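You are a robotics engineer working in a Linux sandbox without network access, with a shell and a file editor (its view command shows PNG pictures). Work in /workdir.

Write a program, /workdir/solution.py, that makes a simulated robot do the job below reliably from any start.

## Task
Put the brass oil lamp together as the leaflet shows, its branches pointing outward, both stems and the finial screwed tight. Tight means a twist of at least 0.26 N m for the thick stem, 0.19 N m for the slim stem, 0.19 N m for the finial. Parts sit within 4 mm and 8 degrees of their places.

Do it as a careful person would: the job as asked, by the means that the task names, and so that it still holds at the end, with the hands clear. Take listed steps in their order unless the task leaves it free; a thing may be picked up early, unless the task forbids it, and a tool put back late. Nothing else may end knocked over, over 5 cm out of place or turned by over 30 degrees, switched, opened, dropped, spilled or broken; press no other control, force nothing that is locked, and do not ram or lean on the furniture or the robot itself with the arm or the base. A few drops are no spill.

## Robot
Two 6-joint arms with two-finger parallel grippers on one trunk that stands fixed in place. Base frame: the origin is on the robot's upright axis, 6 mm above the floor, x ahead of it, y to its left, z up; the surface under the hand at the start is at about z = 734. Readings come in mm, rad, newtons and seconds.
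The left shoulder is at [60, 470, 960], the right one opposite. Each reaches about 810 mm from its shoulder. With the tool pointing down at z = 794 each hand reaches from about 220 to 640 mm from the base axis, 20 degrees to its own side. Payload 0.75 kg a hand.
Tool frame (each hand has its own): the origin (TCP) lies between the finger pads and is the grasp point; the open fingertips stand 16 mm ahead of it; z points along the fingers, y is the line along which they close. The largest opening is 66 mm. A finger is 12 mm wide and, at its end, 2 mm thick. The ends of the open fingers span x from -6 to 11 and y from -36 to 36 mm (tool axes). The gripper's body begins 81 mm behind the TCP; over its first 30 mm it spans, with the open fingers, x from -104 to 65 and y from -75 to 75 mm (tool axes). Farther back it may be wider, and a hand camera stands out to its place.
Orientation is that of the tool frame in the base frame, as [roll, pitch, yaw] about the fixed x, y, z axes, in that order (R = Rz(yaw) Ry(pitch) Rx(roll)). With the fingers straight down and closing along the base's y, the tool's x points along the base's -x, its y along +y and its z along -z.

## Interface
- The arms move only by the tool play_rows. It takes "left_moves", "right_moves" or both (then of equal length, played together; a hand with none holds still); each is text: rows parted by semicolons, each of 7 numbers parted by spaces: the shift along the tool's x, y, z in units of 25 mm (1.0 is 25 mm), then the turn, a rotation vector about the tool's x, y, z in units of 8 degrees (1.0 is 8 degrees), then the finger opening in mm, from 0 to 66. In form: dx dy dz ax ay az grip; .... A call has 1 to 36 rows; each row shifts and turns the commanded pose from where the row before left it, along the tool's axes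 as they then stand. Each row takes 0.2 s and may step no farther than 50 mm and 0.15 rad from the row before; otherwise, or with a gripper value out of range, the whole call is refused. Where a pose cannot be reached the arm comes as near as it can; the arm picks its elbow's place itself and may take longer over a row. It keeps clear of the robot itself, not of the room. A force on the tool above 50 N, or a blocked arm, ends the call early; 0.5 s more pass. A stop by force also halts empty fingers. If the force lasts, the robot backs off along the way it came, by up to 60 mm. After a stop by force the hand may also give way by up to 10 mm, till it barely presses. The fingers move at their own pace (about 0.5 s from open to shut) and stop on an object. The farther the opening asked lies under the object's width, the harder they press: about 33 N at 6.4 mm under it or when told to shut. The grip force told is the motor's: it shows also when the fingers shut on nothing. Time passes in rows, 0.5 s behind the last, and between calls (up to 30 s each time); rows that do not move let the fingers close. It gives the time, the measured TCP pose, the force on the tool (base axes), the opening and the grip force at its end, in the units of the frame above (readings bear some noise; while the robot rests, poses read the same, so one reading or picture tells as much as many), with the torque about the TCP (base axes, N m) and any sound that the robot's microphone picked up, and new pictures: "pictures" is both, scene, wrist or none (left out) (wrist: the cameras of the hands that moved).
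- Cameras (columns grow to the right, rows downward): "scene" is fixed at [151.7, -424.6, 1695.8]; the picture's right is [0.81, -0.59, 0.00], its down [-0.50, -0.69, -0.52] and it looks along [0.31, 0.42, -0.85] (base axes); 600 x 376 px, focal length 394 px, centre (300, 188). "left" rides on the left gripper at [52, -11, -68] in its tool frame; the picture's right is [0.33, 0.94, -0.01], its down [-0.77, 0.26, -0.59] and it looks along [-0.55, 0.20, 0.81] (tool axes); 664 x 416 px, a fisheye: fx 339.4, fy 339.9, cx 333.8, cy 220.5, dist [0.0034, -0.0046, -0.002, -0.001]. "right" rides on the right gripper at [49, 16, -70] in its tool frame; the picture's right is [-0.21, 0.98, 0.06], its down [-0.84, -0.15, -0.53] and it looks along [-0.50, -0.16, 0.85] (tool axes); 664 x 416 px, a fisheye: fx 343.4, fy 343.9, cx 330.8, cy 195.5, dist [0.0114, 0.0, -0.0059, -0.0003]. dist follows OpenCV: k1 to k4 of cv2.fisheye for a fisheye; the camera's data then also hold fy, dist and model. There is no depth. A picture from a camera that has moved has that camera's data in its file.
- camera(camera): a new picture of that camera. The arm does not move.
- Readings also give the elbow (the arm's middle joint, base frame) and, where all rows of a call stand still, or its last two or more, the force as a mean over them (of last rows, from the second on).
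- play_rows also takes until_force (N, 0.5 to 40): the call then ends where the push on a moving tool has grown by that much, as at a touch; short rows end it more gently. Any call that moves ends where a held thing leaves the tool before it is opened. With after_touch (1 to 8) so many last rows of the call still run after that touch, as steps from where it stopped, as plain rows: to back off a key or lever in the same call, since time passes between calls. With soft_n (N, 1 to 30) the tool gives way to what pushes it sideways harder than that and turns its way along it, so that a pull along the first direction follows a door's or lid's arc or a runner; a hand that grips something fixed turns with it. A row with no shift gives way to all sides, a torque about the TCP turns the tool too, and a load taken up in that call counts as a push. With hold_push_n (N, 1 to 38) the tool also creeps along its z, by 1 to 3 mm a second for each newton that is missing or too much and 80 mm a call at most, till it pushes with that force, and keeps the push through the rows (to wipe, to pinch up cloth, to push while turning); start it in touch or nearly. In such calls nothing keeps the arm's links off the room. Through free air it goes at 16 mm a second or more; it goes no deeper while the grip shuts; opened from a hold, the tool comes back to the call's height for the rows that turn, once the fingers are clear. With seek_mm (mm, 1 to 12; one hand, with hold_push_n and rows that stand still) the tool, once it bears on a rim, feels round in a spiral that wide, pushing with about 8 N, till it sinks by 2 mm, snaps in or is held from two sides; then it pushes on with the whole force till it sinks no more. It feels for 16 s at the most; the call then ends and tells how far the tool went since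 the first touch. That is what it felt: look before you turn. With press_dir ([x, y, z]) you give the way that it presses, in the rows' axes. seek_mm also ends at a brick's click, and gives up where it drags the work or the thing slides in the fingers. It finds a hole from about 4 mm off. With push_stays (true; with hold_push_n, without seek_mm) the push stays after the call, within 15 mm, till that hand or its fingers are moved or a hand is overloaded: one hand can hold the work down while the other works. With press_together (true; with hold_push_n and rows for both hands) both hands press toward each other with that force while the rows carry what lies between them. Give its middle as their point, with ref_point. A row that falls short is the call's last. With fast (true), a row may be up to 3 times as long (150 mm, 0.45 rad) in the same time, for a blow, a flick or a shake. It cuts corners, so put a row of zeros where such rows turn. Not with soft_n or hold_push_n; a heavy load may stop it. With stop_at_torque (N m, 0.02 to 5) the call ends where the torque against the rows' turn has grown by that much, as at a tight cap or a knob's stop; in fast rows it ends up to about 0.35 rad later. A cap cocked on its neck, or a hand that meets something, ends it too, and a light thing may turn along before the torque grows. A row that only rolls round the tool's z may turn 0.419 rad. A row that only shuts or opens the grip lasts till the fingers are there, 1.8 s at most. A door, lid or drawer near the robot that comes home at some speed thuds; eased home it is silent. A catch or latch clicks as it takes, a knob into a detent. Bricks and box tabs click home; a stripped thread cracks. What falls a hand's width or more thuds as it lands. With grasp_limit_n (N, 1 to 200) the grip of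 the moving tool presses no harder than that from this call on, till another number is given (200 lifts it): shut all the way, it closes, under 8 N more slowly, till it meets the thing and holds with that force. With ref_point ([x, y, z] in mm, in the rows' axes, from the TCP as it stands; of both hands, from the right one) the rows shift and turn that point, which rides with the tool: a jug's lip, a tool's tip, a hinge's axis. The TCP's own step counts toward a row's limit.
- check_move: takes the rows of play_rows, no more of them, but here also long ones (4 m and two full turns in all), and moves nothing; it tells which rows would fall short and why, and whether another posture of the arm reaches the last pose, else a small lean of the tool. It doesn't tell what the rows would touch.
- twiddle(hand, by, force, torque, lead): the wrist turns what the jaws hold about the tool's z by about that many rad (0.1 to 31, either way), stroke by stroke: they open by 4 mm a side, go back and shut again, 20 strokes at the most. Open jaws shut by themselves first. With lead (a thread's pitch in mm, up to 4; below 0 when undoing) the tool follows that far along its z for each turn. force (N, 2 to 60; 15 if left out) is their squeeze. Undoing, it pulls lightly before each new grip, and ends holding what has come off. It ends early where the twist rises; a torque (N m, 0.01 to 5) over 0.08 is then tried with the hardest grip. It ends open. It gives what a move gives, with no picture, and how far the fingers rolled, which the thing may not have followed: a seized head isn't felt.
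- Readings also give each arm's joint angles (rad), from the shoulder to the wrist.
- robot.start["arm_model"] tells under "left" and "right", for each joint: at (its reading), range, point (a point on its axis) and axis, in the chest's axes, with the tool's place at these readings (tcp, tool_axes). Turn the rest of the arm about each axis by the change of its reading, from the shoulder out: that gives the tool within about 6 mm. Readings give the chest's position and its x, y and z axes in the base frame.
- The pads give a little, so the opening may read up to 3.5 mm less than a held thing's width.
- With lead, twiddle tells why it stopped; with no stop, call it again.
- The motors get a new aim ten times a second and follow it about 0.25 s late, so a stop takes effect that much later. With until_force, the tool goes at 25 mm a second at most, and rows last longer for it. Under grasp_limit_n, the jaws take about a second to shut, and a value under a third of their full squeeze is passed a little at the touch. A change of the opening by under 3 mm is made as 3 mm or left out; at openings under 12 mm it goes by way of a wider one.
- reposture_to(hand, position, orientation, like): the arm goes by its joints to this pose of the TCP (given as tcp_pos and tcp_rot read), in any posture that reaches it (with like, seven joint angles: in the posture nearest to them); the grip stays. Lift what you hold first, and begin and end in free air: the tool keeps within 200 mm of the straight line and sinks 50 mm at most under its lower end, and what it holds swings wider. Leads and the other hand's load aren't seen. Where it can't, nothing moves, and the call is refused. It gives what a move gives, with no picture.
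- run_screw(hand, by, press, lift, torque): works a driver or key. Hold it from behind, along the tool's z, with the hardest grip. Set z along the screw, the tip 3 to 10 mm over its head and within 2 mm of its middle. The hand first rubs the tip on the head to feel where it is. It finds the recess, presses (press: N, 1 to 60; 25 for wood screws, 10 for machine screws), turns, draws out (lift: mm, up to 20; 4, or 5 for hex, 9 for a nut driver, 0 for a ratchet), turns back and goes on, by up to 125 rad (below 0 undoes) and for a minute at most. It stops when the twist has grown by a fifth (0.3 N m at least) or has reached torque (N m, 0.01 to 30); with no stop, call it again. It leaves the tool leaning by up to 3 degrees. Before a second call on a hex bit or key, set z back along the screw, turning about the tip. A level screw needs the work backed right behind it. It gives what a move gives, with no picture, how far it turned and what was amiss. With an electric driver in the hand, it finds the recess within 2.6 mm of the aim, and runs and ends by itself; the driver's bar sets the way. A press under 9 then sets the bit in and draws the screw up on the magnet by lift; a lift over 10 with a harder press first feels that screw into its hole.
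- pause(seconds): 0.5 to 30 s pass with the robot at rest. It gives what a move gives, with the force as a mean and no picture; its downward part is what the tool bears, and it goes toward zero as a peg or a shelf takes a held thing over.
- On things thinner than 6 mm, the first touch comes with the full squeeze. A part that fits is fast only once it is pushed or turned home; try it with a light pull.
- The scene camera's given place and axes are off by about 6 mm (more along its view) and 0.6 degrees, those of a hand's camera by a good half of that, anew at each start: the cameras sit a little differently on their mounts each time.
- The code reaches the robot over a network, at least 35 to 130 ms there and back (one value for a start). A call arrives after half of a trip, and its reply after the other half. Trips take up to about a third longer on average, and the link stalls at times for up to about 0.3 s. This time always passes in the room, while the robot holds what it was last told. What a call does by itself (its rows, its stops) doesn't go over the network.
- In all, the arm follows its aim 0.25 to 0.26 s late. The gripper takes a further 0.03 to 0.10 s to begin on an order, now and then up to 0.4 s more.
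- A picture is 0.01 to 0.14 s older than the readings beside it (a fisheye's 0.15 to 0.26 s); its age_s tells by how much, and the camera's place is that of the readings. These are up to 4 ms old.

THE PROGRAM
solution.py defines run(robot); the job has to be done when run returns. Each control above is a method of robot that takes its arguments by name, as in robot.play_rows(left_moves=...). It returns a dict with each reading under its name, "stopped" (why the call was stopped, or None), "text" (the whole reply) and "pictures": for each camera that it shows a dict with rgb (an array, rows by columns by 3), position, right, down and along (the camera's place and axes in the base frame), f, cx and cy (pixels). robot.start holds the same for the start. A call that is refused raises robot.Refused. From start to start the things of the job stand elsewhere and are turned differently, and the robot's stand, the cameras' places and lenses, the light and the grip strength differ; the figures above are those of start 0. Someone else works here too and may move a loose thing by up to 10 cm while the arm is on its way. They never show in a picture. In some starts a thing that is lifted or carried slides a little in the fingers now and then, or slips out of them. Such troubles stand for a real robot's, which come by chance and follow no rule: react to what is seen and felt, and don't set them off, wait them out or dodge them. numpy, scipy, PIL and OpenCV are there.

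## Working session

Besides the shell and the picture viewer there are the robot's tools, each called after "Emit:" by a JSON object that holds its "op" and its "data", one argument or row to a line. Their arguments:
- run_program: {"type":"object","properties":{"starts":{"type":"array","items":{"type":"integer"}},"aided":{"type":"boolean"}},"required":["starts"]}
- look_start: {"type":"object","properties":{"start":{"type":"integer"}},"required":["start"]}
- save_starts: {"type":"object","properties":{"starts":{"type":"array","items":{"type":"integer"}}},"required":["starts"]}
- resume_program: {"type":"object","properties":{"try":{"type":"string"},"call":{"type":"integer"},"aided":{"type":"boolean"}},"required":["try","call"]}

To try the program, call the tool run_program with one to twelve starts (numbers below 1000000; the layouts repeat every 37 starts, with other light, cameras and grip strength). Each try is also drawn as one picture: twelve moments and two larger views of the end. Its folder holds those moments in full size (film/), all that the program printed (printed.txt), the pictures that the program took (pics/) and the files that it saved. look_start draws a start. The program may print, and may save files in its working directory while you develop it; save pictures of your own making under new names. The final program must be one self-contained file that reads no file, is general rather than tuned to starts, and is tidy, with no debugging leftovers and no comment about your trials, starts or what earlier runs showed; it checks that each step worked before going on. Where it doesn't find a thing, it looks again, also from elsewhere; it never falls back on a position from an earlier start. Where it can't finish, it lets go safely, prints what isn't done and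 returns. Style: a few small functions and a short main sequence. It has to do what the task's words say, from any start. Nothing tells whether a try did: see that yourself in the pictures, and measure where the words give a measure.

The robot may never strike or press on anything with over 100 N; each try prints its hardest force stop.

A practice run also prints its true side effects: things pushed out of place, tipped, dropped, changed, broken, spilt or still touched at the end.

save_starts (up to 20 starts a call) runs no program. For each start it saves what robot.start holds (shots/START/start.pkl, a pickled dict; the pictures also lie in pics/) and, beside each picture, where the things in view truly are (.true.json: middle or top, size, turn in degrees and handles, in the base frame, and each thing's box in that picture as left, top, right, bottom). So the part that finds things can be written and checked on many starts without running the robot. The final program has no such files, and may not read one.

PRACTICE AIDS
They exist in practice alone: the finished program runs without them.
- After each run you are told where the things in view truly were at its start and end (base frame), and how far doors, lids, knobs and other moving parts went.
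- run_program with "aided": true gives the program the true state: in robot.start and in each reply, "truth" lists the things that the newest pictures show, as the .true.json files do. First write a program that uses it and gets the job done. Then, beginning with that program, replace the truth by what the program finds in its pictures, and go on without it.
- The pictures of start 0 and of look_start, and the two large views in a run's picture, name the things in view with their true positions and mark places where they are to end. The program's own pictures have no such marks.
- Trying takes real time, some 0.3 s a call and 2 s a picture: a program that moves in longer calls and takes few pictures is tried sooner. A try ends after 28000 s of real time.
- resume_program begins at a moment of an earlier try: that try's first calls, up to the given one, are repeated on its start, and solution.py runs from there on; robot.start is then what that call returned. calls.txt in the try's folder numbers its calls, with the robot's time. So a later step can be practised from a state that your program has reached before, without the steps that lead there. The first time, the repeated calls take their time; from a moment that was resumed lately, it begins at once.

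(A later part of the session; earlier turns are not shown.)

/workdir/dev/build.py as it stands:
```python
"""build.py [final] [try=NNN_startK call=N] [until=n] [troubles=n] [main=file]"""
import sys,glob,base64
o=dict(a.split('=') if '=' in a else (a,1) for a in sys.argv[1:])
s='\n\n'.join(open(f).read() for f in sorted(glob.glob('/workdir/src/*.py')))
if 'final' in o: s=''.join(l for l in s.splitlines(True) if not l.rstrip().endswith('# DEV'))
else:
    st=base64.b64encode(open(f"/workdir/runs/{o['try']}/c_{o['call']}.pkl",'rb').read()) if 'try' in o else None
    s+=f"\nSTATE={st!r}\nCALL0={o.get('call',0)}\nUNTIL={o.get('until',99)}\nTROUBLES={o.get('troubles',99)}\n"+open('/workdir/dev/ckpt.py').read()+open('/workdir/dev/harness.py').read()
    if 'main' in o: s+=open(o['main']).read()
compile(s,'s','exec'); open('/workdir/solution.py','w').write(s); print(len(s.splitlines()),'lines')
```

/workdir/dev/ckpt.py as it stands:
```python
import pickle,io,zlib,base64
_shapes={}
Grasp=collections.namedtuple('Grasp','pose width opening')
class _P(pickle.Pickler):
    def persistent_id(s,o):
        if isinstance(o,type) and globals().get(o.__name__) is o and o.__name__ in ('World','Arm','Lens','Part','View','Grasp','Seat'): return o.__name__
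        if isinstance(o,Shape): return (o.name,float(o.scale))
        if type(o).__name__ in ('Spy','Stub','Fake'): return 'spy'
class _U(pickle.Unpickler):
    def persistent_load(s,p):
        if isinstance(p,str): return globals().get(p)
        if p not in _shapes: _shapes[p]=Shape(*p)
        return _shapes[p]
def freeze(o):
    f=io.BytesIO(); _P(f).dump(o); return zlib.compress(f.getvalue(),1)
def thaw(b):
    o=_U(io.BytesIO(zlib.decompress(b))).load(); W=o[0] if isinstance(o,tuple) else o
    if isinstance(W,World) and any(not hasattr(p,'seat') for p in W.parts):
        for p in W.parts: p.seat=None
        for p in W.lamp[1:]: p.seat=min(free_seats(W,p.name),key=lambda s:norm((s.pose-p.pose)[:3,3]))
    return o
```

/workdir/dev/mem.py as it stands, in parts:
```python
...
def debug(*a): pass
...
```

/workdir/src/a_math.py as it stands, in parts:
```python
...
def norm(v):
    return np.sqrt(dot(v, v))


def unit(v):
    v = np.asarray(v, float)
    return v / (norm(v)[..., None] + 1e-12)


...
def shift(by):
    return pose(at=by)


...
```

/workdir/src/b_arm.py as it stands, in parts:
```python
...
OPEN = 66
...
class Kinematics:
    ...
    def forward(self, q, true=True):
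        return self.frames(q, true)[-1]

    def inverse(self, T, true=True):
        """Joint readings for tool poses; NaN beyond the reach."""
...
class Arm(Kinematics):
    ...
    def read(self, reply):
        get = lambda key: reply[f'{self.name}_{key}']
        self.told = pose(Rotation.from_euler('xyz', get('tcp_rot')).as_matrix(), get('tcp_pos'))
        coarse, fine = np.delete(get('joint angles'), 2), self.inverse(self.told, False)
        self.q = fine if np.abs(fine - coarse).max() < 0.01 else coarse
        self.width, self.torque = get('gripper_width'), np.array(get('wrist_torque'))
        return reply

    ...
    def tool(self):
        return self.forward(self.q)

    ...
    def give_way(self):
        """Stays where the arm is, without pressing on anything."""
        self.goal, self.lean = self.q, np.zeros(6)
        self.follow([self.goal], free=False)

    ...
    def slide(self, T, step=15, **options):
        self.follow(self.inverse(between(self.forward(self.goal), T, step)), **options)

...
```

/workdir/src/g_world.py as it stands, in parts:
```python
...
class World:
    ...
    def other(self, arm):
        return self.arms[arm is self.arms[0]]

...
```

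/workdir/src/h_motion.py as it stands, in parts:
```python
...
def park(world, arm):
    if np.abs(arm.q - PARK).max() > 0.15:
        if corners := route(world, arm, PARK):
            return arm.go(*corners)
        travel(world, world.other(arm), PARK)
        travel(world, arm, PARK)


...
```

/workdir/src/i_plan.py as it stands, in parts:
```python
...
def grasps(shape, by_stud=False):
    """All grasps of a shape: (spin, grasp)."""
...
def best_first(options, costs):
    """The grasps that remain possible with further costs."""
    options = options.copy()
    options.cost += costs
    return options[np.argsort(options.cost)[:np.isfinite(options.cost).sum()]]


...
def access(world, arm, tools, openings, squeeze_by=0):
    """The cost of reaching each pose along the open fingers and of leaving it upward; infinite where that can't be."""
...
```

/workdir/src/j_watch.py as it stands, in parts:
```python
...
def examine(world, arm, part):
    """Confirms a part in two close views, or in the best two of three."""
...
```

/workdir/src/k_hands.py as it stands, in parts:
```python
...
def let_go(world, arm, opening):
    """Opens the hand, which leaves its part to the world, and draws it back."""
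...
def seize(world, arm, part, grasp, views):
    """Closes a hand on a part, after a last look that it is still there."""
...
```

```bash
cd /workdir && awk '/== .* finial/{c++} c>=1' runs/037_start29/log.txt | sed 's/  */ /g' | cut -c1-220 | grep -v creep | head -90; tail -3 runs/037_start29/log.txt | cut -c1-200; tail -3 runs/037_start29/printed.txt | cut -c1-200
```

```text
== 1211 finial t=2049 real=2286
1218 confirm <finial [330.5 101.7 753.7] tilt 100.5> 0.95 0.96
1221 confirm <finial [330.6 101.9 753.6] tilt 100.4> 0.97 0.96
1230 seize left <finial [330.6 101.9 753.6] tilt 100.4> width 24.6 24.8 tool z [-0.48 -0.43 -0.76] at [-6. 2. 3.]
1238 confirm <finial [560.4 -23.6 856.7] tilt 81.0> 0.96 0.88
1241 confirm <finial [560.4 -23.7 856.7] tilt 81.2> 0.83 0.0
1250 seize right <finial [560.4 -23.7 856.7] tilt 81.2> width 24.6 24.8 tool z [ 0.11 0.97 -0.21] at [-1. -4. 23.]
1264 in hand [-1.45 -0.26 -2.59 -0. -0.02 -0. ] off [ 1.34 0.22 29.94 -0.02 -0.01] like 0.94 0.56 lamp [318.22 -33.95 743.59]
1271 sunk [ 0.25 -0.37 8.45] lean 22
1275 in hand [ 0.76 -0.1 -2.38 0. -0.01 0. ] off [-1.66 -1.92 11.97 -0.01 -0.01] like 0.59 0.00 lamp [317.9 -33.33 742.56]
1279 pulled -0.0
1290 inspect finial [ 1.15 1.89 -0.33 -0.02 0.01 0. ] 0.0 lamp [317.77 -32.96 742.18]
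1293 inspect finial [-0.5 2.8 1.69 -0.01 0.05 -0. ] 0.07 lamp [317.98 -32.95 742.02]
finial: the finial does not sit on its seat; trying again
 at 1293 ['secure', 'inspect']
== 1293 finial t=2205 real=2502
1299 confirm <finial [317.9 -32.9 995.2] tilt 0.0> 0.94 0.89
1302 confirm <finial [317.9 -32.7 995.4] tilt 0.0> 0.94 0.0
1311 seize right <finial [317.9 -32.7 995.4] tilt 0.0> width 23.5 24.8 tool z [ 0. 0. -1.] at [-0. -0. 20.]
1323 in hand [ 2.45 2.38 -0.34 -0.01 -0.1 0. ] off [ 1.14 -0.56 29.2 0.03 -0.09] like 0.91 0.87 lamp [318.66 -34.49 742.82]
1331 sunk [-0.08 -0.7 7.46] lean 6
1335 in hand [ 0.46 -0.28 0.23 -0.01 -0.05 -0. ] off [ 0.31 1.32 7.71 0.02 -0.05] like 0.83 0.87 lamp [318.26 -33.66 742.35]
1339 pulled 0.0
1351 inspect finial [-1.05 -0.77 -1.54 -0.06 0.12 0. ] 0.33 lamp [317.79 -32.54 741.29]
1362 seize right <finial [317.9 -32.9 986.7] tilt 0.1> width 25.0 24.8 tool z [-0. 0. -1.] at [-0. -0. 23.]
1370 stroke [0.11 0.1 0.05 0.11 0.07 0.09 0.05 0.08] [317.57 -33.33 983.77] [0.2 0.3 0.59] 25.0
1388 stroke [0.11 0.1 0.11 0.09 0.08 0.04 0.06 0.08] [317.84 -33.13 981.76] [3.69 3.49 0.84] 25.0
1406 stroke [0.07 0.05 0.11 0.07 0.1 0.07 0.11 0.06] [317.08 -33.76 979.28] [2.1 1.89 1.18] 23.5
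1424 stroke [0.08 0.12 0.06 0.11 0.05 0.1 0.04 0.1 ] [317.39 -33.59 978.31] [2.19 1.89 1.3 ] 23.3
1441 stroke [0.11 0.09 0.08 0.09 0.07 0.09 0.09 0.12] [317.38 -33.64 979.91] [1.61 1.8 0.92] 23.3
1459 stroke [0.07 0.12 0.12 0.07 0.09 0.05 0.08 0.06] [316.97 -33.84 980.85] [1. 0.9 1.09] 23.7
1477 stroke [0.1 0.03 0.09 0.09 0.09 0.06 0.08 0.07] [317.13 -33.75 982.11] [1.4 1.6 0.83] 24.8
1495 stroke [0.1 0.09 0.06 0.13 0.11 0.07 0.09 0.08] [316.76 -34.09 979.13] [2.2 2.68 0.69] 24.1
1509 stroke [0.06 0.11 0.19 0.48]
1514 tighten 4 0.24 0.09
1519 tighten 10 0.22 0.09
1524 tighten 18 0.07 0.09
1533 spot [8 4 0] [np.float64(0.37), np.float64(0.37)]
1533 inspect finial [ 0.96 -3.7 0.04 0.03 0.01 -0. ] 0.03 lamp [316.94 -33.88 741.99]
1536 inspect finial [ 3.12 -3.21 -0.48 -0.01 0.01 0. ] 0.31 lamp [317.33 -34.05 741.92]
finial: the finial does not sit on its seat; trying again
 at 1536 ['secure', 'inspect']
== 1536 finial t=2622 real=3338
1543 confirm <finial [317.5 -32.9 987.8] tilt 0.0> 0.87 0.83
1547 confirm <finial [317.5 -32.7 987.9] tilt 0.0> 0.92 0.0
1556 seize right <finial [317.5 -32.7 987.9] tilt 0.0> width 24.6 24.8 tool z [ 0. 0. -1.] at [ 0. 0. 20.]
 >> 1558 play_rows stopped in row 4 (right hand): the arm was blocked; the commanded pose is now the measured one
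finial: stopped in row 4 (right hand): the arm was blocked; the commanded pose is now the measured one; trying again
 at 1558 ['mount', 'insert', 'come_to', 'travel', 'go', 'follow', 'play']
== 1558 finial t=2666 real=3380
 >> 1560 play_rows stopped in row 4 (right hand): the arm was blocked; the commanded pose is now the measured one
finial: stopped in row 4 (right hand): the arm was blocked; the commanded pose is now the measured one; trying again
 at 1560 ['free_hands', 'set_down', 'come_to', 'travel', 'go', 'follow', 'play']
== 1560 finial t=2669 real=3389
 >> 1564 play_rows heard: thud, thud, thud, thud
1570 spot [ 0 -8 0] [np.float64(0.27), np.float64(0.27)]
1570 inspect finial [-0.48 0.62 -0.59 -0.01 0.01 0. ] 0.43 lamp [317.78 -41.57 742.19]
1574 inspect finial [-0.38 -0.13 -0.51 -0.02 0.02 -0. ] 0.37 lamp [317.49 -41.77 742.18]
1592 finial [0.18 0.48] <finial [271.8 47.3 765.6] tilt 12.5> 3245
1592 finial [0.09 0.23] <finial [254.7 35.6 776.8] tilt 42.5> 3245
1612 finial [0.11 0. ] <finial [ 304.3 -109.5 756. ] tilt 87.4> 6858
1612 finial [0.39 0.15] <finial [ 290.1 -110. 769.1] tilt 34.3> 6858
1631 finial [ 0. -0.] <finial [342.3 -92.2 748.4] tilt 104.8> 325
1631 finial [-1.2 -1.2] <finial [336.2 -99. 751.9] tilt 113.5> 325
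1650 finial [0.55 0.61] <finial [264. 191.8 748.9] tilt 121.6> 2057
1650 finial [0.53 0.64] <finial [264. 191.8 748.9] tilt 121.7> 2057
1659 confirm <finial [258.1 192.6 745.4] tilt 121.9> 0.14 -0.24
finial: the finial is not where it was; trying again
 at 1659 ['mount', 'fetch', 'examine', 'confirm']
== 1659 finial t=2897 real=3581
1666 inspect finial [-0.15 0.08 -0.52 -0.01 0. 0. ] 0.16 lamp [317.13 -41.47 741.77]
1669 inspect finial [ 0.23 -0.3 -0.95 0.01 0. 0. ] 0.09 lamp [317.25 -41.36 742.09]
1688 finial [0.01 0.24] <finial [259.4 32.8 754.2] tilt 93.9> 1727
1688 finial [0.26 0.48] <finial [259.5 32.8 747.7] tilt 112.1> 1727
1697 confirm <finial [260.9 32.2 749.9] tilt 107.8> 0.31 0.68
finial: the finial is not where it was; trying again
 at 1697 ['mount', 'fetch', 'examine', 'confirm']
== 1697 finial t=2987 real=3653
1704 inspect finial [-0.18 0.04 0.01 0.03 0.01 0. ] 0.47 lamp [317.34 -41.35 742.11]
1710 inspect finial [ 0.07 -0.02 -0.37 -0.04 0.02 -0. ] 0.46 lamp [317.11 -41.61 742.28]
1720 seize right <finial [317.7 -41.8 987.7] tilt 0.2> width 25.2 24.8 tool z [-0. 0. -1.] at [-0. 0. 23.]
1721 stroke [0.39]
1726 tighten 4 0.22 0.1
1731 tighten 10 0.26 0.1
1736 tighten 18 0.29 0.1
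1745 inspect finial [-0.34 0.62 -0.45 0.01 -0.01 0. ] 0.87 lamp [317.56 -41.75 741.55]
== 1745 cup t=3065 real=3747
1751 inspect cup [-1.68 -1.97 -1.88 -0.01 -0.01 -0. ] -0.36 lamp [317.05 -41.55 742.18]
1754 inspect cup [-1.99 -0.97 -1.35 -0.01 -0.01 -0. ] -0.33 lamp [317. -41.44 742.14]
cup: the cup does not sit on its seat; trying again
2766   spot [-4  4  0] [np.float64(0.14), np.float64(0.12)]
2766   inspect cup [ 0.07  4.58 -1.65  0.02  0.06 -0.  ] -0.27 lamp [316.1  -41.8  741.21]
2769   inspect cup [ 0.42  4.34 -1.42  0.02  0.05  0.  ] -0.39 lamp [316.65 -42.28 741.79]
1697 finial: the finial is not where it was
1754 cup: the cup does not sit on its seat
1763 cup: the cup is not where it was
```

View /workdir/runs/037_start27/film.png

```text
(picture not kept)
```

```bash
cd /workdir && cat src/d_view.py && cat dev/sf.py && cd dev && python3 sf.py 037_start29 70 1290 1293 1351 1533 1536 1666
```

```text
# ---------------------------------------------------------------- pictures

ROUGH_HEIGHT = 740
GAMMA = 2.2


def camera_pose(picture):
    return frame(picture['position'], picture['along'], picture['down'])


class Lens:
    """A hand camera's fisheye, and the colours that it gives to the table and the boards."""

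    def __init__(self, picture):
        self.focal = np.array([picture['f'], picture['fy']])
        self.centre = np.array([picture['cx'], picture['cy']]) - 0.5
        self.distortion = np.r_[picture['dist'][::-1], 1]
        self.size = np.array(picture['rgb'].shape[1::-1])
        self.table_red = self.wood_red = self.dull = self.white = None

    def project(self, points):
        off = np.hypot(points[..., 0], points[..., 1]) + 1e-9
        angle = np.minimum(np.arctan2(off, points[..., 2]), 1.5)
        bent = angle * np.polyval(self.distortion, angle ** 2)
        return points[..., :2] * (bent / off)[..., None] * self.focal + self.centre

    def rays(self, pixels):
        flat = (pixels - self.centre) / self.focal
        angle = bent = norm(flat)[..., None]
        for _ in range(4):
            angle = bent / np.polyval(self.distortion, angle ** 2)
        return np.concatenate([unit(flat) * np.sin(angle), np.cos(angle)], -1)

    def opening(self, mount, width):
        """The mask of what the camera sees past its own fingers."""
        mask = np.zeros(self.size[::-1], np.uint8)
        cv2.circle(mask, tuple(self.centre.astype(int).tolist()), int(self.focal[0] * 1.0), 1, -1)
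        for ends in finger_pieces(width):
            rings = self.project(apply(inv(mount), np.linspace(*ends, 7))).astype(np.int32)
            for k in range(6):
                cv2.fillConvexPoly(mask, cv2.convexHull(rings[k:k + 2].reshape(-1, 2)), 0)
        return cv2.erode(mask, np.ones((11, 11), np.uint8), borderValue=0)

    def learn_colours(self, views):
        seen = []
        for view in views:
            pixels = view.project(grid(np.arange(340, 680, 6), np.arange(-540, 540, 6), [ROUGH_HEIGHT]))
            seen.append(at(view.hues(), pixels)[at(view.open, pixels) > 0])
        seen = np.vstack(seen)
        seen = seen[seen[:, 1] < 0.5]
        wooden = seen[:, 0] > np.percentile(seen[:, 0], [10, 90]).mean()
        table, wood = np.median(seen[~wooden], 0), np.median(seen[wooden], 0)
        self.table_red, self.wood_red = np.interp([0.28, 0.55], [0, 1], [table[0], wood[0]])
        self.dull = max(table[1], wood[1])
        self.white = np.percentile([view.rgb[..., 1].max() for view in views], 60)


def at(image, pixels):
    return sample(image, pixels[..., 0], pixels[..., 1])


class View:
    """A hand camera's picture with the arm's state when it was taken."""

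    def __init__(self, arm, picture):
        self.arm, self.lens, self.q, self.width = arm, arm.lens, arm.q, arm.width
        self.told_mount = inv(arm.told) @ camera_pose(picture)
        self.rgb = (cv2.GaussianBlur(picture['rgb'] ** np.float32(GAMMA), (0, 0), 0.7) ** (1 / GAMMA)).round().astype(np.uint8)
        self.place()

    def place(self):
        mount = self.told_mount @ from_twist(self.arm.errors[6:12])
        self.tool = self.arm.forward(self.q)
        self.pose = self.tool @ mount
        self.eye = self.pose[:3, 3]
        self.open = self.lens.opening(mount, self.width)

    def project(self, points):
        return self.lens.project(apply(inv(self.pose), points))

    def share(self, part):
        """How much of a part is in sight."""
        return at(self.open, self.project(apply(part.pose, part.shape.skin[:40]))).mean()

    def cover(self, mask, corners):
        if (apply(inv(self.pose), corners)[:, 2] > 10).all():
            cv2.fillConvexPoly(mask, cv2.convexHull(self.project(corners).round().astype(np.int32)), 0)

    def hues(self):
        r, g, b = cv2.split(self.rgb.astype(np.float32))
        return np.dstack([(r - g) / (r + g + 8), (g - b) / (g + 4)])

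    def classify(self, unscreened=1):
        """Marks pixels as brass (1), something else (-1) or hidden (0), and traces the brass and the table."""
        r, g, b = cv2.split(self.rgb.astype(np.float32))
        red, yellow = cv2.split(self.hues())
        limit = np.minimum(8 + (self.lens.dull + 0.1) * g, np.where(red > 0.02, 48, 255))
        glare = (g > 0.91 * max(0.9 * self.lens.white, g.max())) & (red > self.lens.table_red / 2)
        brass = cv2.medianBlur(((g - b > limit) | glare).astype(np.uint8), 3)
        plain = (g > 110) | (g > 18) & (yellow < self.lens.dull + 0.12)
        table = cv2.medianBlur(((red < self.lens.table_red) & plain).astype(np.uint8), 5) * (1 - brass)
        self.marks = (self.open * np.where(brass, 1, -1.0 * plain * unscreened)).astype(np.float32)
        self.table, self.wood = self.open * table, self.open * (red > self.lens.wood_red) * (1 - brass)
        self.brass = brass
        self.brass_rim = self.outline(brass, np.where(glare, 100, g - b - self.lens.dull * g), self.marks < 0)
        self.table_rim = self.outline(table, g ** GAMMA - 0.55 * r ** GAMMA, self.wood)
        return self

    def outline(self, mask, feature, outside):
        """Rays (camera frame) to where a feature drops at a mask's rim, and the outward directions there."""
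        rims = [c[:, 0] for c in cv2.findContours(mask, cv2.RETR_LIST, cv2.CHAIN_APPROX_NONE)[0] if len(c) > 24]
        pixels = np.vstack(rims + [np.zeros((0, 2))])
        down, right = np.gradient(cv2.GaussianBlur(mask.astype(np.float32), (0, 0), 2))
        normals = -unit(np.stack([at(right, pixels), at(down, pixels)], 1))
        steps = np.arange(-3, 3.6, 0.5)
        profile = at(feature.astype(np.float32), pixels[:, None] + steps[:, None] * normals[:, None])
        drop = profile[:, :-2] - profile[:, 2:]
        drop = np.maximum(drop - 0.5 * drop.max(1, keepdims=True), 0)
        pixels = pixels + (drop @ steps[1:-1] / (drop.sum(1) + 1e-9))[:, None] * normals
        sure = (at(self.open, pixels - 2 * normals) > 0) & (at(outside.astype(np.uint8), pixels + 3 * normals) > 0)
        rays = self.lens.rays(pixels[sure])
        return rays, unit(self.lens.rays((pixels + normals)[sure]) - rays)
"""sf.py run half n1 n2 ... : montage of fits"""
from lib import *
run=sys.argv[1]; half=float(sys.argv[2]); ims=[]
for n in sys.argv[3:]:
    W,V=getfit(run,n); P=allparts(W)
    c=apply(P[-1].pose,np.array([0,0,0.]))
    for v in V:
        im=upright(v,c,half,P,380); cv2.putText(im,f'{n}:{v.id} {v.arm.name}',(4,14),0,.45,(255,255,255)); ims.append(im)
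while len(ims)%4: ims.append(ims[0]*0)
cv2.imwrite('/workdir/tmp/sf.png',np.vstack([np.hstack(ims[i:i+4]) for i in range(0,len(ims),4)]))
```

View /workdir/tmp/sf.png

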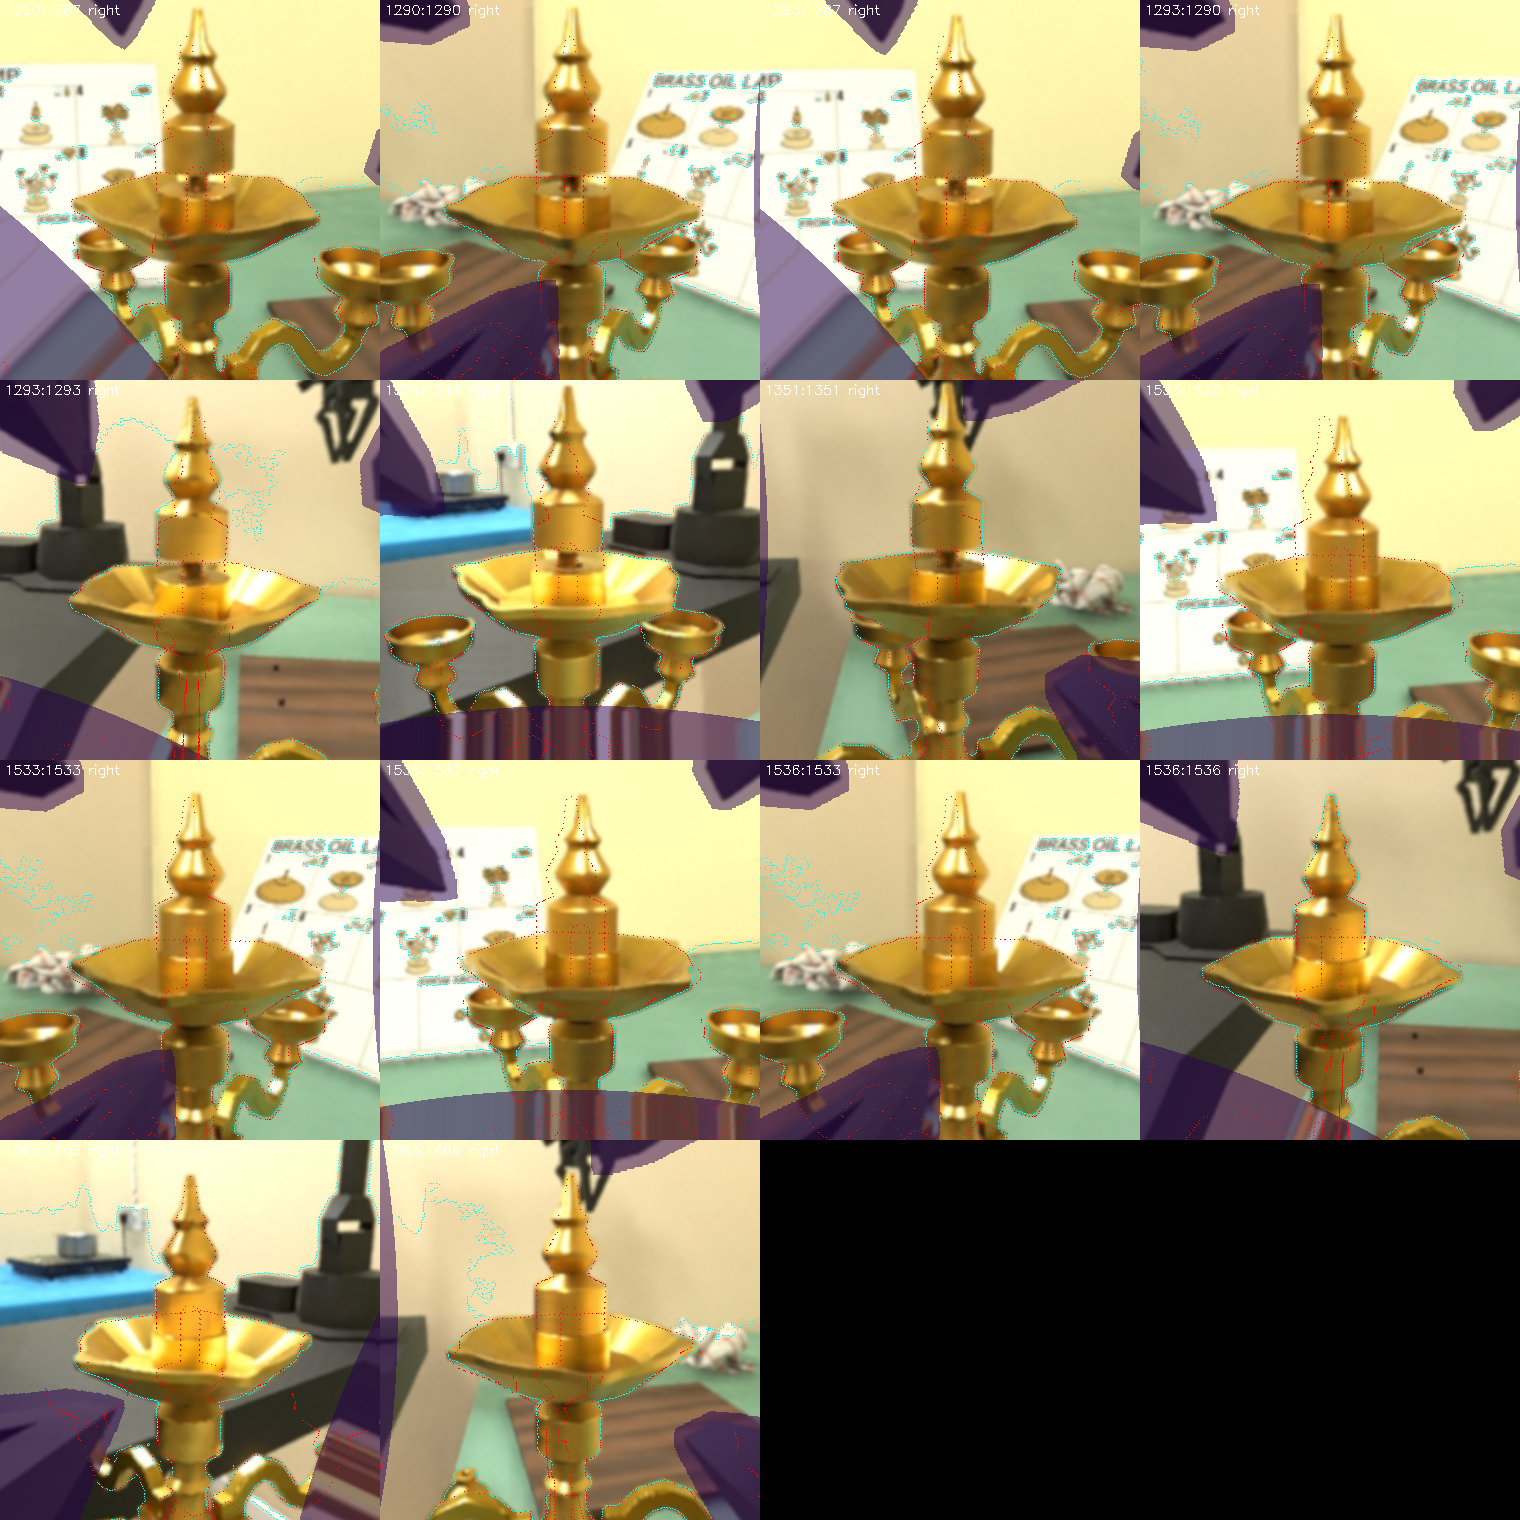

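```bash
cd /workdir && cat runs/037_start29/printed.txt | tail -2 | cut -c1-200; grep "^==" runs/037_start29/log.txt | tail -2; ls runs/037_start29 | grep -v "pkl$"; dmesg 2>/dev/null | tail -3 | cut -c1-200; grep -n "MAP_X" src/e_calibrate.py | head -2; sed -n 2,32p runs/037_start33/log.txt | cut -c1-200 | grep -v creep
cat > tmp/m_drag.py <<'E'
def drag(world, arm, part, way, views):
    options = grasps(part.shape, by_stud=True).ravel()
    ends = np.array([part.pose, shift(way) @ part.pose])[:, None] @ options.pose
    costs = access(world, arm, ends, options.opening, 3).sum(0) + np.nan_to_num(np.ptp(arm.inverse(ends), axis=0)).sum(-1)
    options = best_first(options, costs - 2 * np.abs(ends[0, :, :3, 1] @ unit(way)))
    seize(world, arm, part, options[0], views)
    debug('way',way,'weight',part.shape.weight,'q',arm.q)
    held, arm.held = arm.held, None
    for push in 0,-7:
        T0=arm.tool; arm.give_way()
        try:
            for k in range(7):
                arm.slide(shift(8*unit(way)) @ arm.forward(arm.goal), 8, push=push, free=False)
                debug('push',push,'cmd',(arm.forward(arm.goal)-T0)[:3,3],'is',(arm.tool-T0)[:3,3],'dq',(arm.goal-arm.q)*1000,'F',spy.last[arm.name+'_contact_force'],arm.width)
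        except Trouble as t: debug(t)
        arm.give_way()
    arm.held=held; let_go(world,arm,OPEN); raise Halt
E
python3 dev/build.py try=037_start27 call=90 troubles=2 main=tmp/m_drag.py
```

```text
1754 cup: the cup does not sit on its seat
1763 cup: the cup is not where it was
== 2467 cup t=4608 real=5079
== 2758 cup t=5191 real=5582
calls.txt
film
film.png
log.txt
pics
printed.txt
solution.py
7:MAP_X, MAP_Y = np.arange(150, 900, 5), np.arange(-850, 850, 5)
12:    cells = grid(MAP_X, MAP_Y, [height])
== 90 foot t=156 real=136
96   confirm <foot [579.9 -10.7 760.6] tilt 0.0> 0.92 0.85
99   confirm <foot [580.  -10.8 760.7] tilt 0.0> 0.95 0.85
108   seize right <foot [580.  -10.8 760.7] tilt 0.0> width 7.0 7.0 tool z [ 0.75  0.16 -0.64] at [-2.  0. 53.]
  >> 109 play_rows stopped in row 15 (right hand): the held thing left the tool; the commanded pose is now the measured one
foot: stopped in row 15 (right hand): the held thing left the tool; the commanded pose is now the measured one; trying again
   at 112 ['place_foot', 'drag', 'slide', 'follow', 'play']
== 112 foot t=199 real=167
121   confirm <foot [491.2 -43.5 757.9] tilt 12.1> 0.55 0.45
125   confirm <foot [508.8 -38.8 760.1] tilt 0.0> 0.94 0.85
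foot: out of reach; trying again
   at 125 ['place_foot', 'drag', 'seize', 'close_on', 'slide', 'follow']
== 125 foot t=234 real=192
135   confirm <foot [508.3 -39.  760.6] tilt 0.0> 0.9 0.79
138   confirm <foot [508.  -39.3 760.4] tilt 0.0> 0.93 0.83
147   seize right <foot [508.  -39.3 760.4] tilt 0.0> width 7.0 7.0 tool z [ 0.08  0.33 -0.94] at [-1. -3. 52.]
  >> 148 play_rows stopped in row 18 (right hand): the held thing left the tool; the commanded pose is now the measured one
foot: stopped in row 18 (right hand): the held thing left the tool; the commanded pose is now the measured one; trying again
   at 151 ['place_foot', 'drag', 'slide', 'follow', 'play']
== 151 foot t=275 real=222
161   confirm <foot [397.4 -80.4 760.4] tilt 13.0> 0.37 0.23
foot: the foot is not where it was; trying again
   at 161 ['place_foot', 'examine', 'confirm']
== 161 foot t=298 real=240
180    foot          [0.95 0.94] <foot [421.5 -77.6 760.2] tilt 0.1> 8149
186   confirm <foot [421.2 -78.1 760.4] tilt 0.0> 0.87 0.83
189   confirm <foot [421.2 -78.1 760.3] tilt 0.0> 0.92 0.83
198   seize right <foot [421.2 -78.1 760.3] tilt 0.0> width 7.0 7.0 tool z [ 0. -0. -1.] at [ 1. -2. 53.]
2159 lines
```

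Emit:
{"op": "resume_program", "data": {
  "try": "037_start27",
  "call": 90,
  "aided": true
}}

```text
start 27: the program ran to its end; ended at 197 s after 38 calls; force stops 0; side effects: none; picture: runs/038_start27/film.png
truly, at the start (base frame, mm): lamp foot middle [476.0, -63.0, 778.0], turned -37.0 degrees; drip dish middle [438.0, 416.0, 768.0], turned 59.0 degrees; lamp hub middle [410.0, 273.0, 771.0], turned -138.0 degrees; spouted oil dish middle [513.0, 273.0, 768.0], turned -108.0 degrees; lamp branch middle [510.0, -340.0, 777.0], turned 65.0 degrees; oil cup middle [346.0, -275.0, 774.0], turned -78.0 degrees; lamp branch middle [282.0, -322.0, 765.0], turned 95.0 degrees; oil cup middle [494.0, -473.0, 762.0], turned -65.0 degrees; lamp branch middle [466.0, -385.0, 788.0], turned 91.0 degrees; oil cup middle [460.0, -250.0, 774.0], turned 53.0 degrees; lamp branch middle [530.0, -231.0, 765.0], turned -12.0 degrees; oil cup middle [403.0, -475.0, 762.0], turned -55.0 degrees; thick stem middle [311.0, 404.0, 777.0], turned 55.0 degrees; slim stem middle [291.0, 207.0, 772.0], turned -8.0 degrees; finial middle [349.0, 217.0, 770.0], turned 1.0 degrees; stem board middle [415.0, 298.0, 757.0], turned -88.0 degrees
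truly, at the end (base frame, mm): lamp foot middle [468.0, -68.0, 778.0], turned -43.0 degrees; drip dish middle [438.0, 416.0, 768.0], turned 59.0 degrees; lamp hub middle [410.0, 273.0, 771.0], turned -138.0 degrees; spouted oil dish middle [513.0, 273.0, 768.0], turned -108.0 degrees; lamp branch middle [510.0, -340.0, 777.0], turned 65.0 degrees; oil cup middle [346.0, -275.0, 774.0], turned -78.0 degrees; lamp branch middle [282.0, -322.0, 765.0], turned 95.0 degrees; oil cup middle [494.0, -473.0, 762.0], turned -65.0 degrees; lamp branch middle [466.0, -385.0, 788.0], turned 91.0 degrees; oil cup middle [460.0, -250.0, 774.0], turned 53.0 degrees; lamp branch middle [530.0, -231.0, 765.0], turned -12.0 degrees; oil cup middle [403.0, -475.0, 762.0], turned -55.0 degrees; thick stem middle [311.0, 404.0, 777.0], turned 55.0 degrees; slim stem middle [291.0, 207.0, 772.0], turned -8.0 degrees; finial middle [349.0, 217.0, 770.0], turned 1.0 degrees; branch board middle [428.0, -319.0, 767.0], turned -89.0 degrees
END 128 196.7 41
```

```bash
cd /workdir && sed 's/  */ /g' runs/038_start27/log.txt | cut -c1-200
```

```text
== 90 foot t=152 real=0
96 confirm <foot [478.8 -64.2 777. ] tilt 0.0> 0.93 0.89
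99 confirm <foot [478.8 -64.2 776.9] tilt 0.0> 0.95 0.82
106 creep 0.3,0.0,4.3 -1.0,-0.9,-1.9
107 seize right <foot [478.8 -64.2 776.9] tilt 0.0> width 7.4 7.6 tool z [ 0.13 0.12 -0.98] at [ 1. 1. 57.]
107 way [-156.84 108.23 -0. ] weight 19.430037 q [0.77 0.86 1.1 0. 0.98 0. ]
109 push 0 cmd [-6.58 4.54 0. ] is [-0.19 0.01 0.11] dq [12.35 -3.73 7.39 3.18 -1.57 0.58] F [10.0, 7.1, -0.5] 7.4
110 push 0 cmd [-13.17 9.09 0. ] is [-0.28 0.01 0.12] dq [24.39 -8.21 16. 8.14 -4.74 -1.12] F [12.6, 6.7, -2.0] 7.4
111 push 0 cmd [-19.75 13.63 0. ] is [-0.46 -0.06 0.13] dq [36.36 -6.38 11.07 13.8 7.17 -4.44] F [12.9, 4.7, -3.2] 7.4
112 push 0 cmd [-26.34 18.17 0. ] is [-0.86 -0.44 0.33] dq [50.47 -5.74 9.92 12.49 11.76 -0.69] F [18.8, 8.6, -3.7] 7.4
113 push 0 cmd [-32.92 22.72 0. ] is [-0.95 -0.43 0.34] dq [62.73 -7.75 13.36 17.54 13.02 -1.42] F [20.4, 7.4, -6.0] 7.4
114 push 0 cmd [-39.51 27.26 0. ] is [-2.44 -0.92 0.26] dq [74.72 -7.72 13.23 19.74 10.91 -0.74] F [20.8, 5.7, -5.1] 7.4
115 push 0 cmd [-46.09 31.81 0. ] is [-4.72 -1.5 0.28] dq [85.35 -4.3 6.65 23.93 12.57 -3.67] F [20.5, 3.2, -4.0] 7.8
118 push -7 cmd [-6.58 4.54 0. ] is [-0.19 0.11 0.11] dq [12.54 -3.23 6.21 2.65 -0.14 -4.85] F [6.4, 4.5, -6.1] 7.8
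119 push -7 cmd [-13.17 9.09 0. ] is [-0.29 0.03 0.11] dq [27.05 -3.6 5.98 0.07 7.06 1.98] F [13.4, 7.7, -6.4] 7.8
120 push -7 cmd [-19.75 13.63 0. ] is [-0.48 0.04 0.22] dq [39.24 -5.87 10.25 4.99 7.67 2.2 ] F [15.0, 8.0, -8.6] 7.8
121 push -7 cmd [-26.34 18.17 0. ] is [-0.76 -0.05 0.23] dq [51.59 -7.46 12.8 9.63 9.19 -0.25] F [15.9, 6.1, -8.9] 7.8
122 push -7 cmd [-32.92 22.72 0. ] is [-2.24 -1.04 0.45] dq [63.24 -5.75 10.31 15.42 8.03 -6.07] F [16.6, 4.9, -7.8] 7.8
123 push -7 cmd [-39.51 27.26 0. ] is [-3.73 -2.03 0.58] dq [75.05 -4.44 8.35 20.67 5.75 -6.51] F [16.9, 2.1, -7.8] 7.8
124 push -7 cmd [-46.09 31.81 0. ] is [-5.81 -3.12 0.5 ] dq [86.81 -2.44 4.62 23.8 2.79 -4.75] F [18.3, 0.0, -7.1] 7.8
END 128 196.7 41
```

```bash
cd /workdir && cat > tmp/m_drag.py <<'E'
def drag1(world, arm, part, way, views, pushes):
    options = grasps(part.shape, by_stud=True).ravel()
    ends = np.array([part.pose, shift(way) @ part.pose])[:, None] @ options.pose
    costs = access(world, arm, ends, options.opening, 3).sum(0) + np.nan_to_num(np.ptp(arm.inverse(ends), axis=0)).sum(-1)
    options = best_first(options, costs - 2 * np.abs(ends[0, :, :3, 1] @ unit(way)))
    seize(world, arm, part, options[0], views)
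    debug('way',way,'weight',part.shape.weight,'q',arm.q)
    held, arm.held = arm.held, None
    for push in pushes:
        T0=arm.tool; arm.give_way()
        try:
            for k in range(8):
                arm.slide(shift(16*unit(way)) @ arm.forward(arm.goal), 8, push=push, free=False)
                F=np.array(spy.last[arm.name+'_contact_force'])
                debug('push',push,'cmd',(arm.forward(arm.goal)-T0)[:2,3].round(),'is',(arm.tool-T0)[:3,3].round(),'dq',((arm.goal-arm.q)*1000).round(),'F',F,'yawT %.1f'%(np.cross(arm.tool[:3,3]-arm.shoulder,F)[2]/1000),arm.width)
                if norm((arm.tool-T0)[:3,3])>35: break
        except Trouble as t: debug(t)
        arm.give_way()
    arm.held=held; return let_go(world,arm,OPEN)
def drag(world, arm, part, way, views):
    part=drag1(world,arm,part,way,views,(0,-11)); park(world,arm); arm=world.other(arm)
    drag1(world,arm,part,way*.7,examine(world,arm,part),(0,-11)); raise Halt
E
python3 dev/build.py try=037_start27 call=90 troubles=1 main=tmp/m_drag.py
```

```text
2164 lines
```

Emit:
{"op": "resume_program", "data": {
  "try": "037_start27",
  "call": 90,
  "aided": true
}}

```text
start 27: the program ran to its end; ended at 239 s after 68 calls; force stops 0; side effects: none; picture: runs/039_start27/film.png
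truly, at the start (base frame, mm): lamp foot middle [476.0, -63.0, 778.0], turned -37.0 degrees; drip dish middle [438.0, 416.0, 768.0], turned 59.0 degrees; lamp hub middle [410.0, 273.0, 771.0], turned -138.0 degrees; spouted oil dish middle [513.0, 273.0, 768.0], turned -108.0 degrees; lamp branch middle [510.0, -340.0, 777.0], turned 65.0 degrees; oil cup middle [346.0, -275.0, 774.0], turned -78.0 degrees; lamp branch middle [282.0, -322.0, 765.0], turned 95.0 degrees; oil cup middle [494.0, -473.0, 762.0], turned -65.0 degrees; lamp branch middle [466.0, -385.0, 788.0], turned 91.0 degrees; oil cup middle [460.0, -250.0, 774.0], turned 53.0 degrees; lamp branch middle [530.0, -231.0, 765.0], turned -12.0 degrees; oil cup middle [403.0, -475.0, 762.0], turned -55.0 degrees; thick stem middle [311.0, 404.0, 777.0], turned 55.0 degrees; slim stem middle [291.0, 207.0, 772.0], turned -8.0 degrees; finial middle [349.0, 217.0, 770.0], turned 1.0 degrees; stem board middle [415.0, 298.0, 757.0], turned -88.0 degrees
truly, at the end (base frame, mm): lamp foot middle [420.0, -26.0, 778.0], turned -43.0 degrees; drip dish middle [438.0, 416.0, 768.0], turned 59.0 degrees; lamp hub middle [410.0, 273.0, 771.0], turned -138.0 degrees; spouted oil dish middle [513.0, 273.0, 768.0], turned -108.0 degrees; lamp branch middle [510.0, -340.0, 777.0], turned 65.0 degrees; oil cup middle [346.0, -275.0, 774.0], turned -78.0 degrees; lamp branch middle [282.0, -322.0, 765.0], turned 95.0 degrees; oil cup middle [494.0, -473.0, 762.0], turned -65.0 degrees; lamp branch middle [466.0, -385.0, 788.0], turned 91.0 degrees; oil cup middle [460.0, -250.0, 774.0], turned 53.0 degrees; lamp branch middle [530.0, -231.0, 765.0], turned -12.0 degrees; oil cup middle [403.0, -475.0, 762.0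], turned -55.0 degrees; thick stem middle [311.0, 404.0, 777.0], turned 55.0 degrees; slim stem middle [291.0, 207.0, 772.0], turned -8.0 degrees; finial middle [349.0, 217.0, 770.0], turned 1.0 degrees; branch board middle [428.0, -319.0, 767.0], turned -89.0 degrees
END 158 239.4 79
```

```bash
cd /workdir && sed 's/  */ /g' runs/039_start27/log.txt | cut -c1-200
```

```text
== 90 foot t=152 real=0
96 confirm <foot [478.9 -64.2 777. ] tilt 0.0> 0.94 0.89
99 confirm <foot [478.9 -64.3 776.9] tilt 0.0> 0.95 0.79
107 creep 0.6,-0.5,4.6 0.1,-0.7,0.2
108 seize right <foot [478.9 -64.3 776.9] tilt 0.0> width 7.8 7.6 tool z [ 0.1 0.14 -0.98] at [ 1. 1. 57.]
108 way [-156.93 108.21 -0. ] weight 19.430037 q [ 0.76 0.86 1.1 0.06 0.99 -0.26]
110 push 0 cmd [-13. 9.] is [-0. 0. 0.] dq [22. -7. 13. 15. 0. -6.] F [12.1 6.5 -1.6] yawT -2.2 7.8
111 push 0 cmd [-26. 18.] is [-1. 0. -0.] dq [47. -6. 10. 21. 16. -8.] F [17.8 7.5 -4.1] yawT -4.1 7.8
112 push 0 cmd [-40. 27.] is [-1. -0. -0.] dq [ 73. -10. 16. 29. 16. -9.] F [21. 6.2 -3.7] yawT -5.9 7.8
113 push 0 cmd [-53. 36.] is [-3. -2. -0.] dq [ 97. -7. 11. 39. 17. -11.] F [21.1 3.3 -2.7] yawT -7.2 7.8
114 push 0 cmd [-66. 45.] is [-5. -2. 0.] dq [122. -7. 12. 40. 12. -3.] F [21.3 -3.9 -2.6] yawT -10.2 7.8
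 >> 115 play_rows stopped in row 3 (right hand): the arm was blocked; the commanded pose is now the measured one
115 stopped in row 3 (right hand): the arm was blocked; the commanded pose is now the measured one
118 push -11 cmd [-13. 9.] is [1. 1. 0.] dq [25. -8. 14. 7. 4. 3.] F [ 11.4 6.4 -14.9] yawT -2.0 7.8
119 push -11 cmd [-26. 18.] is [1. 1. 0.] dq [ 51. -13. 23. 12. 6. 11.] F [ 21. 12.5 -14.7] yawT -3.3 7.8
120 push -11 cmd [-40. 27.] is [-4. 2. 3.] dq [69. -4. 15. 26. 9. 4.] F [ 20.4 8.3 -15. ] yawT -4.9 7.8
121 push -11 cmd [-53. 36.] is [-36. 30. 3.] dq [24. -4. 15. 22. 9. 0.] F [ 15. 11. -17.3] yawT -2.3 7.8
132 confirm <foot [438.3 -40.7 777. ] tilt 0.0> 0.93 0.88
135 confirm <foot [438.5 -41. 776.7] tilt 0.0> 0.95 0.83
144 creep 0.7,0.4,6.0 -0.6,0.9,-2.5
145 seize left <foot [438.5 -41. 776.7] tilt 0.0> width 7.8 7.6 tool z [ 0.02 -0.34 -0.94] at [-1. 3. 56.]
145 way [-109.85 75.75 -0. ] weight 19.430037 q [0.83 0.99 0.9 0.36 0.98 2.29]
147 push 0 cmd [-13. 9.] is [-6. 8. 0.] dq [ 7. -6. 6. -5. 26. 7.] F [ 15.4 -17.2 -6.6] yawT 1.3 7.8
148 push 0 cmd [-26. 18.] is [-15. 19. 0.] dq [15. -7. 9. -3. 23. 8.] F [ 16.2 -15.4 -6. ] yawT 2.3 7.8
 >> 149 play_rows stopped in row 3 (left hand): the held thing left the tool; the commanded pose is now the measured one
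149 stopped in row 3 (left hand): the held thing left the tool; the commanded pose is now the measured one
152 push -11 cmd [-13. 9.] is [ 0. 0. 32.] dq [ 9. 41. 21. -9. 11. 2.] F [ 6.7 -7.2 -2.5] yawT 0.7 0.0
153 push -11 cmd [-26. 18.] is [-12. 9. 29.] dq [ 10. 37. 21. -14. 14. 9.] F [ 5.9 -7.3 -1.9] yawT 0.4 0.0
154 push -11 cmd [-40. 27.] is [-26. 17. 29.] dq [ 9. 37. 25. -8. 9. 8.] F [ 6.5 -6. -3.7] yawT 1.1 0.0
END 158 239.4 79
```

```bash
cd /workdir && python3 - <<'E'
s=open('tmp/m_drag.py').read()
s=s[:s.index('def drag(world')]+'''def drag(world, arm, part, way, views):
    part=drag1(world,arm,part,way,views,(-7.3,-7.3,-7.3)); raise Halt
'''
open('tmp/m_drag.py','w').write(s)
E
python3 dev/build.py try=037_start27 call=90 troubles=1 main=tmp/m_drag.py
```

```text
2163 lines
```

Emit:
{"op": "resume_program", "data": {
  "try": "037_start27",
  "call": 90,
  "aided": true
}}

```text
start 27: the program ran to its end; ended at 206 s after 45 calls; force stops 0; side effects: none; picture: runs/040_start27/film.png
truly, at the start (base frame, mm): lamp foot middle [476.0, -63.0, 778.0], turned -37.0 degrees; drip dish middle [438.0, 416.0, 768.0], turned 59.0 degrees; lamp hub middle [410.0, 273.0, 771.0], turned -138.0 degrees; spouted oil dish middle [513.0, 273.0, 768.0], turned -108.0 degrees; lamp branch middle [510.0, -340.0, 777.0], turned 65.0 degrees; oil cup middle [346.0, -275.0, 774.0], turned -78.0 degrees; lamp branch middle [282.0, -322.0, 765.0], turned 95.0 degrees; oil cup middle [494.0, -473.0, 762.0], turned -65.0 degrees; lamp branch middle [466.0, -385.0, 788.0], turned 91.0 degrees; oil cup middle [460.0, -250.0, 774.0], turned 53.0 degrees; lamp branch middle [530.0, -231.0, 765.0], turned -12.0 degrees; oil cup middle [403.0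, -475.0, 762.0], turned -55.0 degrees; thick stem middle [311.0, 404.0, 777.0], turned 55.0 degrees; slim stem middle [291.0, 207.0, 772.0], turned -8.0 degrees; finial middle [349.0, 217.0, 770.0], turned 1.0 degrees; stem board middle [415.0, 298.0, 757.0], turned -88.0 degrees
truly, at the end (base frame, mm): lamp foot middle [328.0, 43.0, 778.0], turned -73.0 degrees; drip dish middle [438.0, 416.0, 768.0], turned 59.0 degrees; lamp hub middle [410.0, 273.0, 771.0], turned -138.0 degrees; spouted oil dish middle [513.0, 273.0, 768.0], turned -108.0 degrees; lamp branch middle [510.0, -340.0, 777.0], turned 65.0 degrees; oil cup middle [346.0, -275.0, 774.0], turned -78.0 degrees; lamp branch middle [282.0, -322.0, 765.0], turned 95.0 degrees; oil cup middle [494.0, -473.0, 762.0], turned -65.0 degrees; lamp branch middle [466.0, -385.0, 788.0], turned 91.0 degrees; oil cup middle [460.0, -250.0, 774.0], turned 53.0 degrees; lamp branch middle [530.0, -231.0, 765.0], turned -12.0 degrees; oil cup middle [403.0, -475.0, 762.0], turned -55.0 degrees; thick stem middle [311.0, 404.0, 777.0], turned 55.0 degrees; slim stem middle [291.0, 207.0, 772.0], turned -8.0 degrees; finial middle [349.0, 217.0, 770.0], turned 1.0 degrees; stem board middle [415.0, 298.0, 757.0], turned -88.0 degrees
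END 135 206.2 55
```

```bash
cd /workdir && sed 's/  */ /g' runs/040_start27/log.txt | cut -c1-200 | tail -n +6
```

```text
108 way [-156.82 108.24 -0. ] weight 19.430037 q [ 0.77 0.86 1.1 0. 0.99 -0.01]
110 push -7.3 cmd [-13. 9.] is [-0. 0. 0.] dq [24. -4. 7. 9. 6. -2.] F [12.8 6.7 -6.9] yawT -2.4 7.4
111 push -7.3 cmd [-26. 18.] is [-0. 0. 0.] dq [49. -9. 16. 16. 8. 2.] F [16.3 6.6 -7.6] yawT -3.8 7.4
112 push -7.3 cmd [-40. 27.] is [-3. -1. 1.] dq [73. -4. 7. 23. 13. -2.] F [17. 2.5 -7.6] yawT -5.8 7.8
113 push -7.3 cmd [-53. 36.] is [-7. -2. 1.] dq [94. -2. 5. 36. 7. -9.] F [17.6 -0.3 -6.1] yawT -7.2 7.8
114 push -7.3 cmd [-66. 45.] is [-26. 14. 1.] dq [79. -3. 6. 32. 3. -7.] F [14.4 0.6 -8.1] yawT -5.8 7.8
115 push -7.3 cmd [-79. 55.] is [-26. 14. 1.] dq [106. -5. 11. 34. 1. -1.] F [18.8 -0.9 -7. ] yawT -8.2 7.8
116 push -7.3 cmd [-92. 64.] is [-57. 39. 0.] dq [ 65. -3. 4. 34. 3. -13.] F [14.9 3.1 -6.2] yawT -5.5 7.8
119 push -7.3 cmd [-13. 9.] is [-0. 0. 0.] dq [25. -1. 3. 9. 1. -6.] F [ 8.1 5.5 -8.3] yawT -1.6 7.8
120 push -7.3 cmd [-26. 18.] is [-0. 0. 0.] dq [51. -2. 4. 16. 3. -4.] F [11.3 4.2 -8.7] yawT -3.5 7.8
121 push -7.3 cmd [-40. 27.] is [-1. -0. 0.] dq [75. -2. 3. 27. -3. -6.] F [ 6.3 -9.8 -6.8] yawT -6.3 7.8
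122 push -7.3 cmd [-53. 36.] is [-2. -0. 1.] dq [102. 1. -2. 27. 2. 5.] F [ 3.9 -15.4 -2.6] yawT -7.3 7.8
123 push -7.3 cmd [-66. 45.] is [-45. 31. 1.] dq [40. 5. -6. 16. -3. -2.] F [ -3.6 -17.1 -1.9] yawT -3.7 7.8
126 push -7.3 cmd [-13. 9.] is [0. 0. 0.] dq [26. -1. 3. 7. -5. -2.] F [ 1. -6.1 -4.6] yawT -2.4 7.8
127 push -7.3 cmd [-26. 18.] is [-0. 1. 1.] dq [ 51. 6. -10. 14. 5. 2.] F [ -1.2 -15.6 -4.8] yawT -4.4 7.8
128 push -7.3 cmd [-40. 27.] is [-1. 2. 2.] dq [ 73. 10. -14. 24. 3. -0.] F [ -0.5 -19.1 -1.8] yawT -5.8 7.8
129 push -7.3 cmd [-53. 36.] is [-16. 13. 2.] dq [ 67. 8. -10. 26. -5. -4.] F [ -2.3 -19.5 -0.7] yawT -4.7 7.8
130 push -7.3 cmd [-66. 45.] is [-17. 16. 3.] dq [ 89. 10. -10. 32. -9. -6.] F [ 0.9 -22.5 -1.3] yawT -7.2 7.8
131 push -7.3 cmd [-79. 55.] is [-49. 39. 2.] dq [52. 7. -7. 24. -1. -8.] F [ 0.6 -18.3 -3.1] yawT -5.2 7.8
END 135 206.2 55
```

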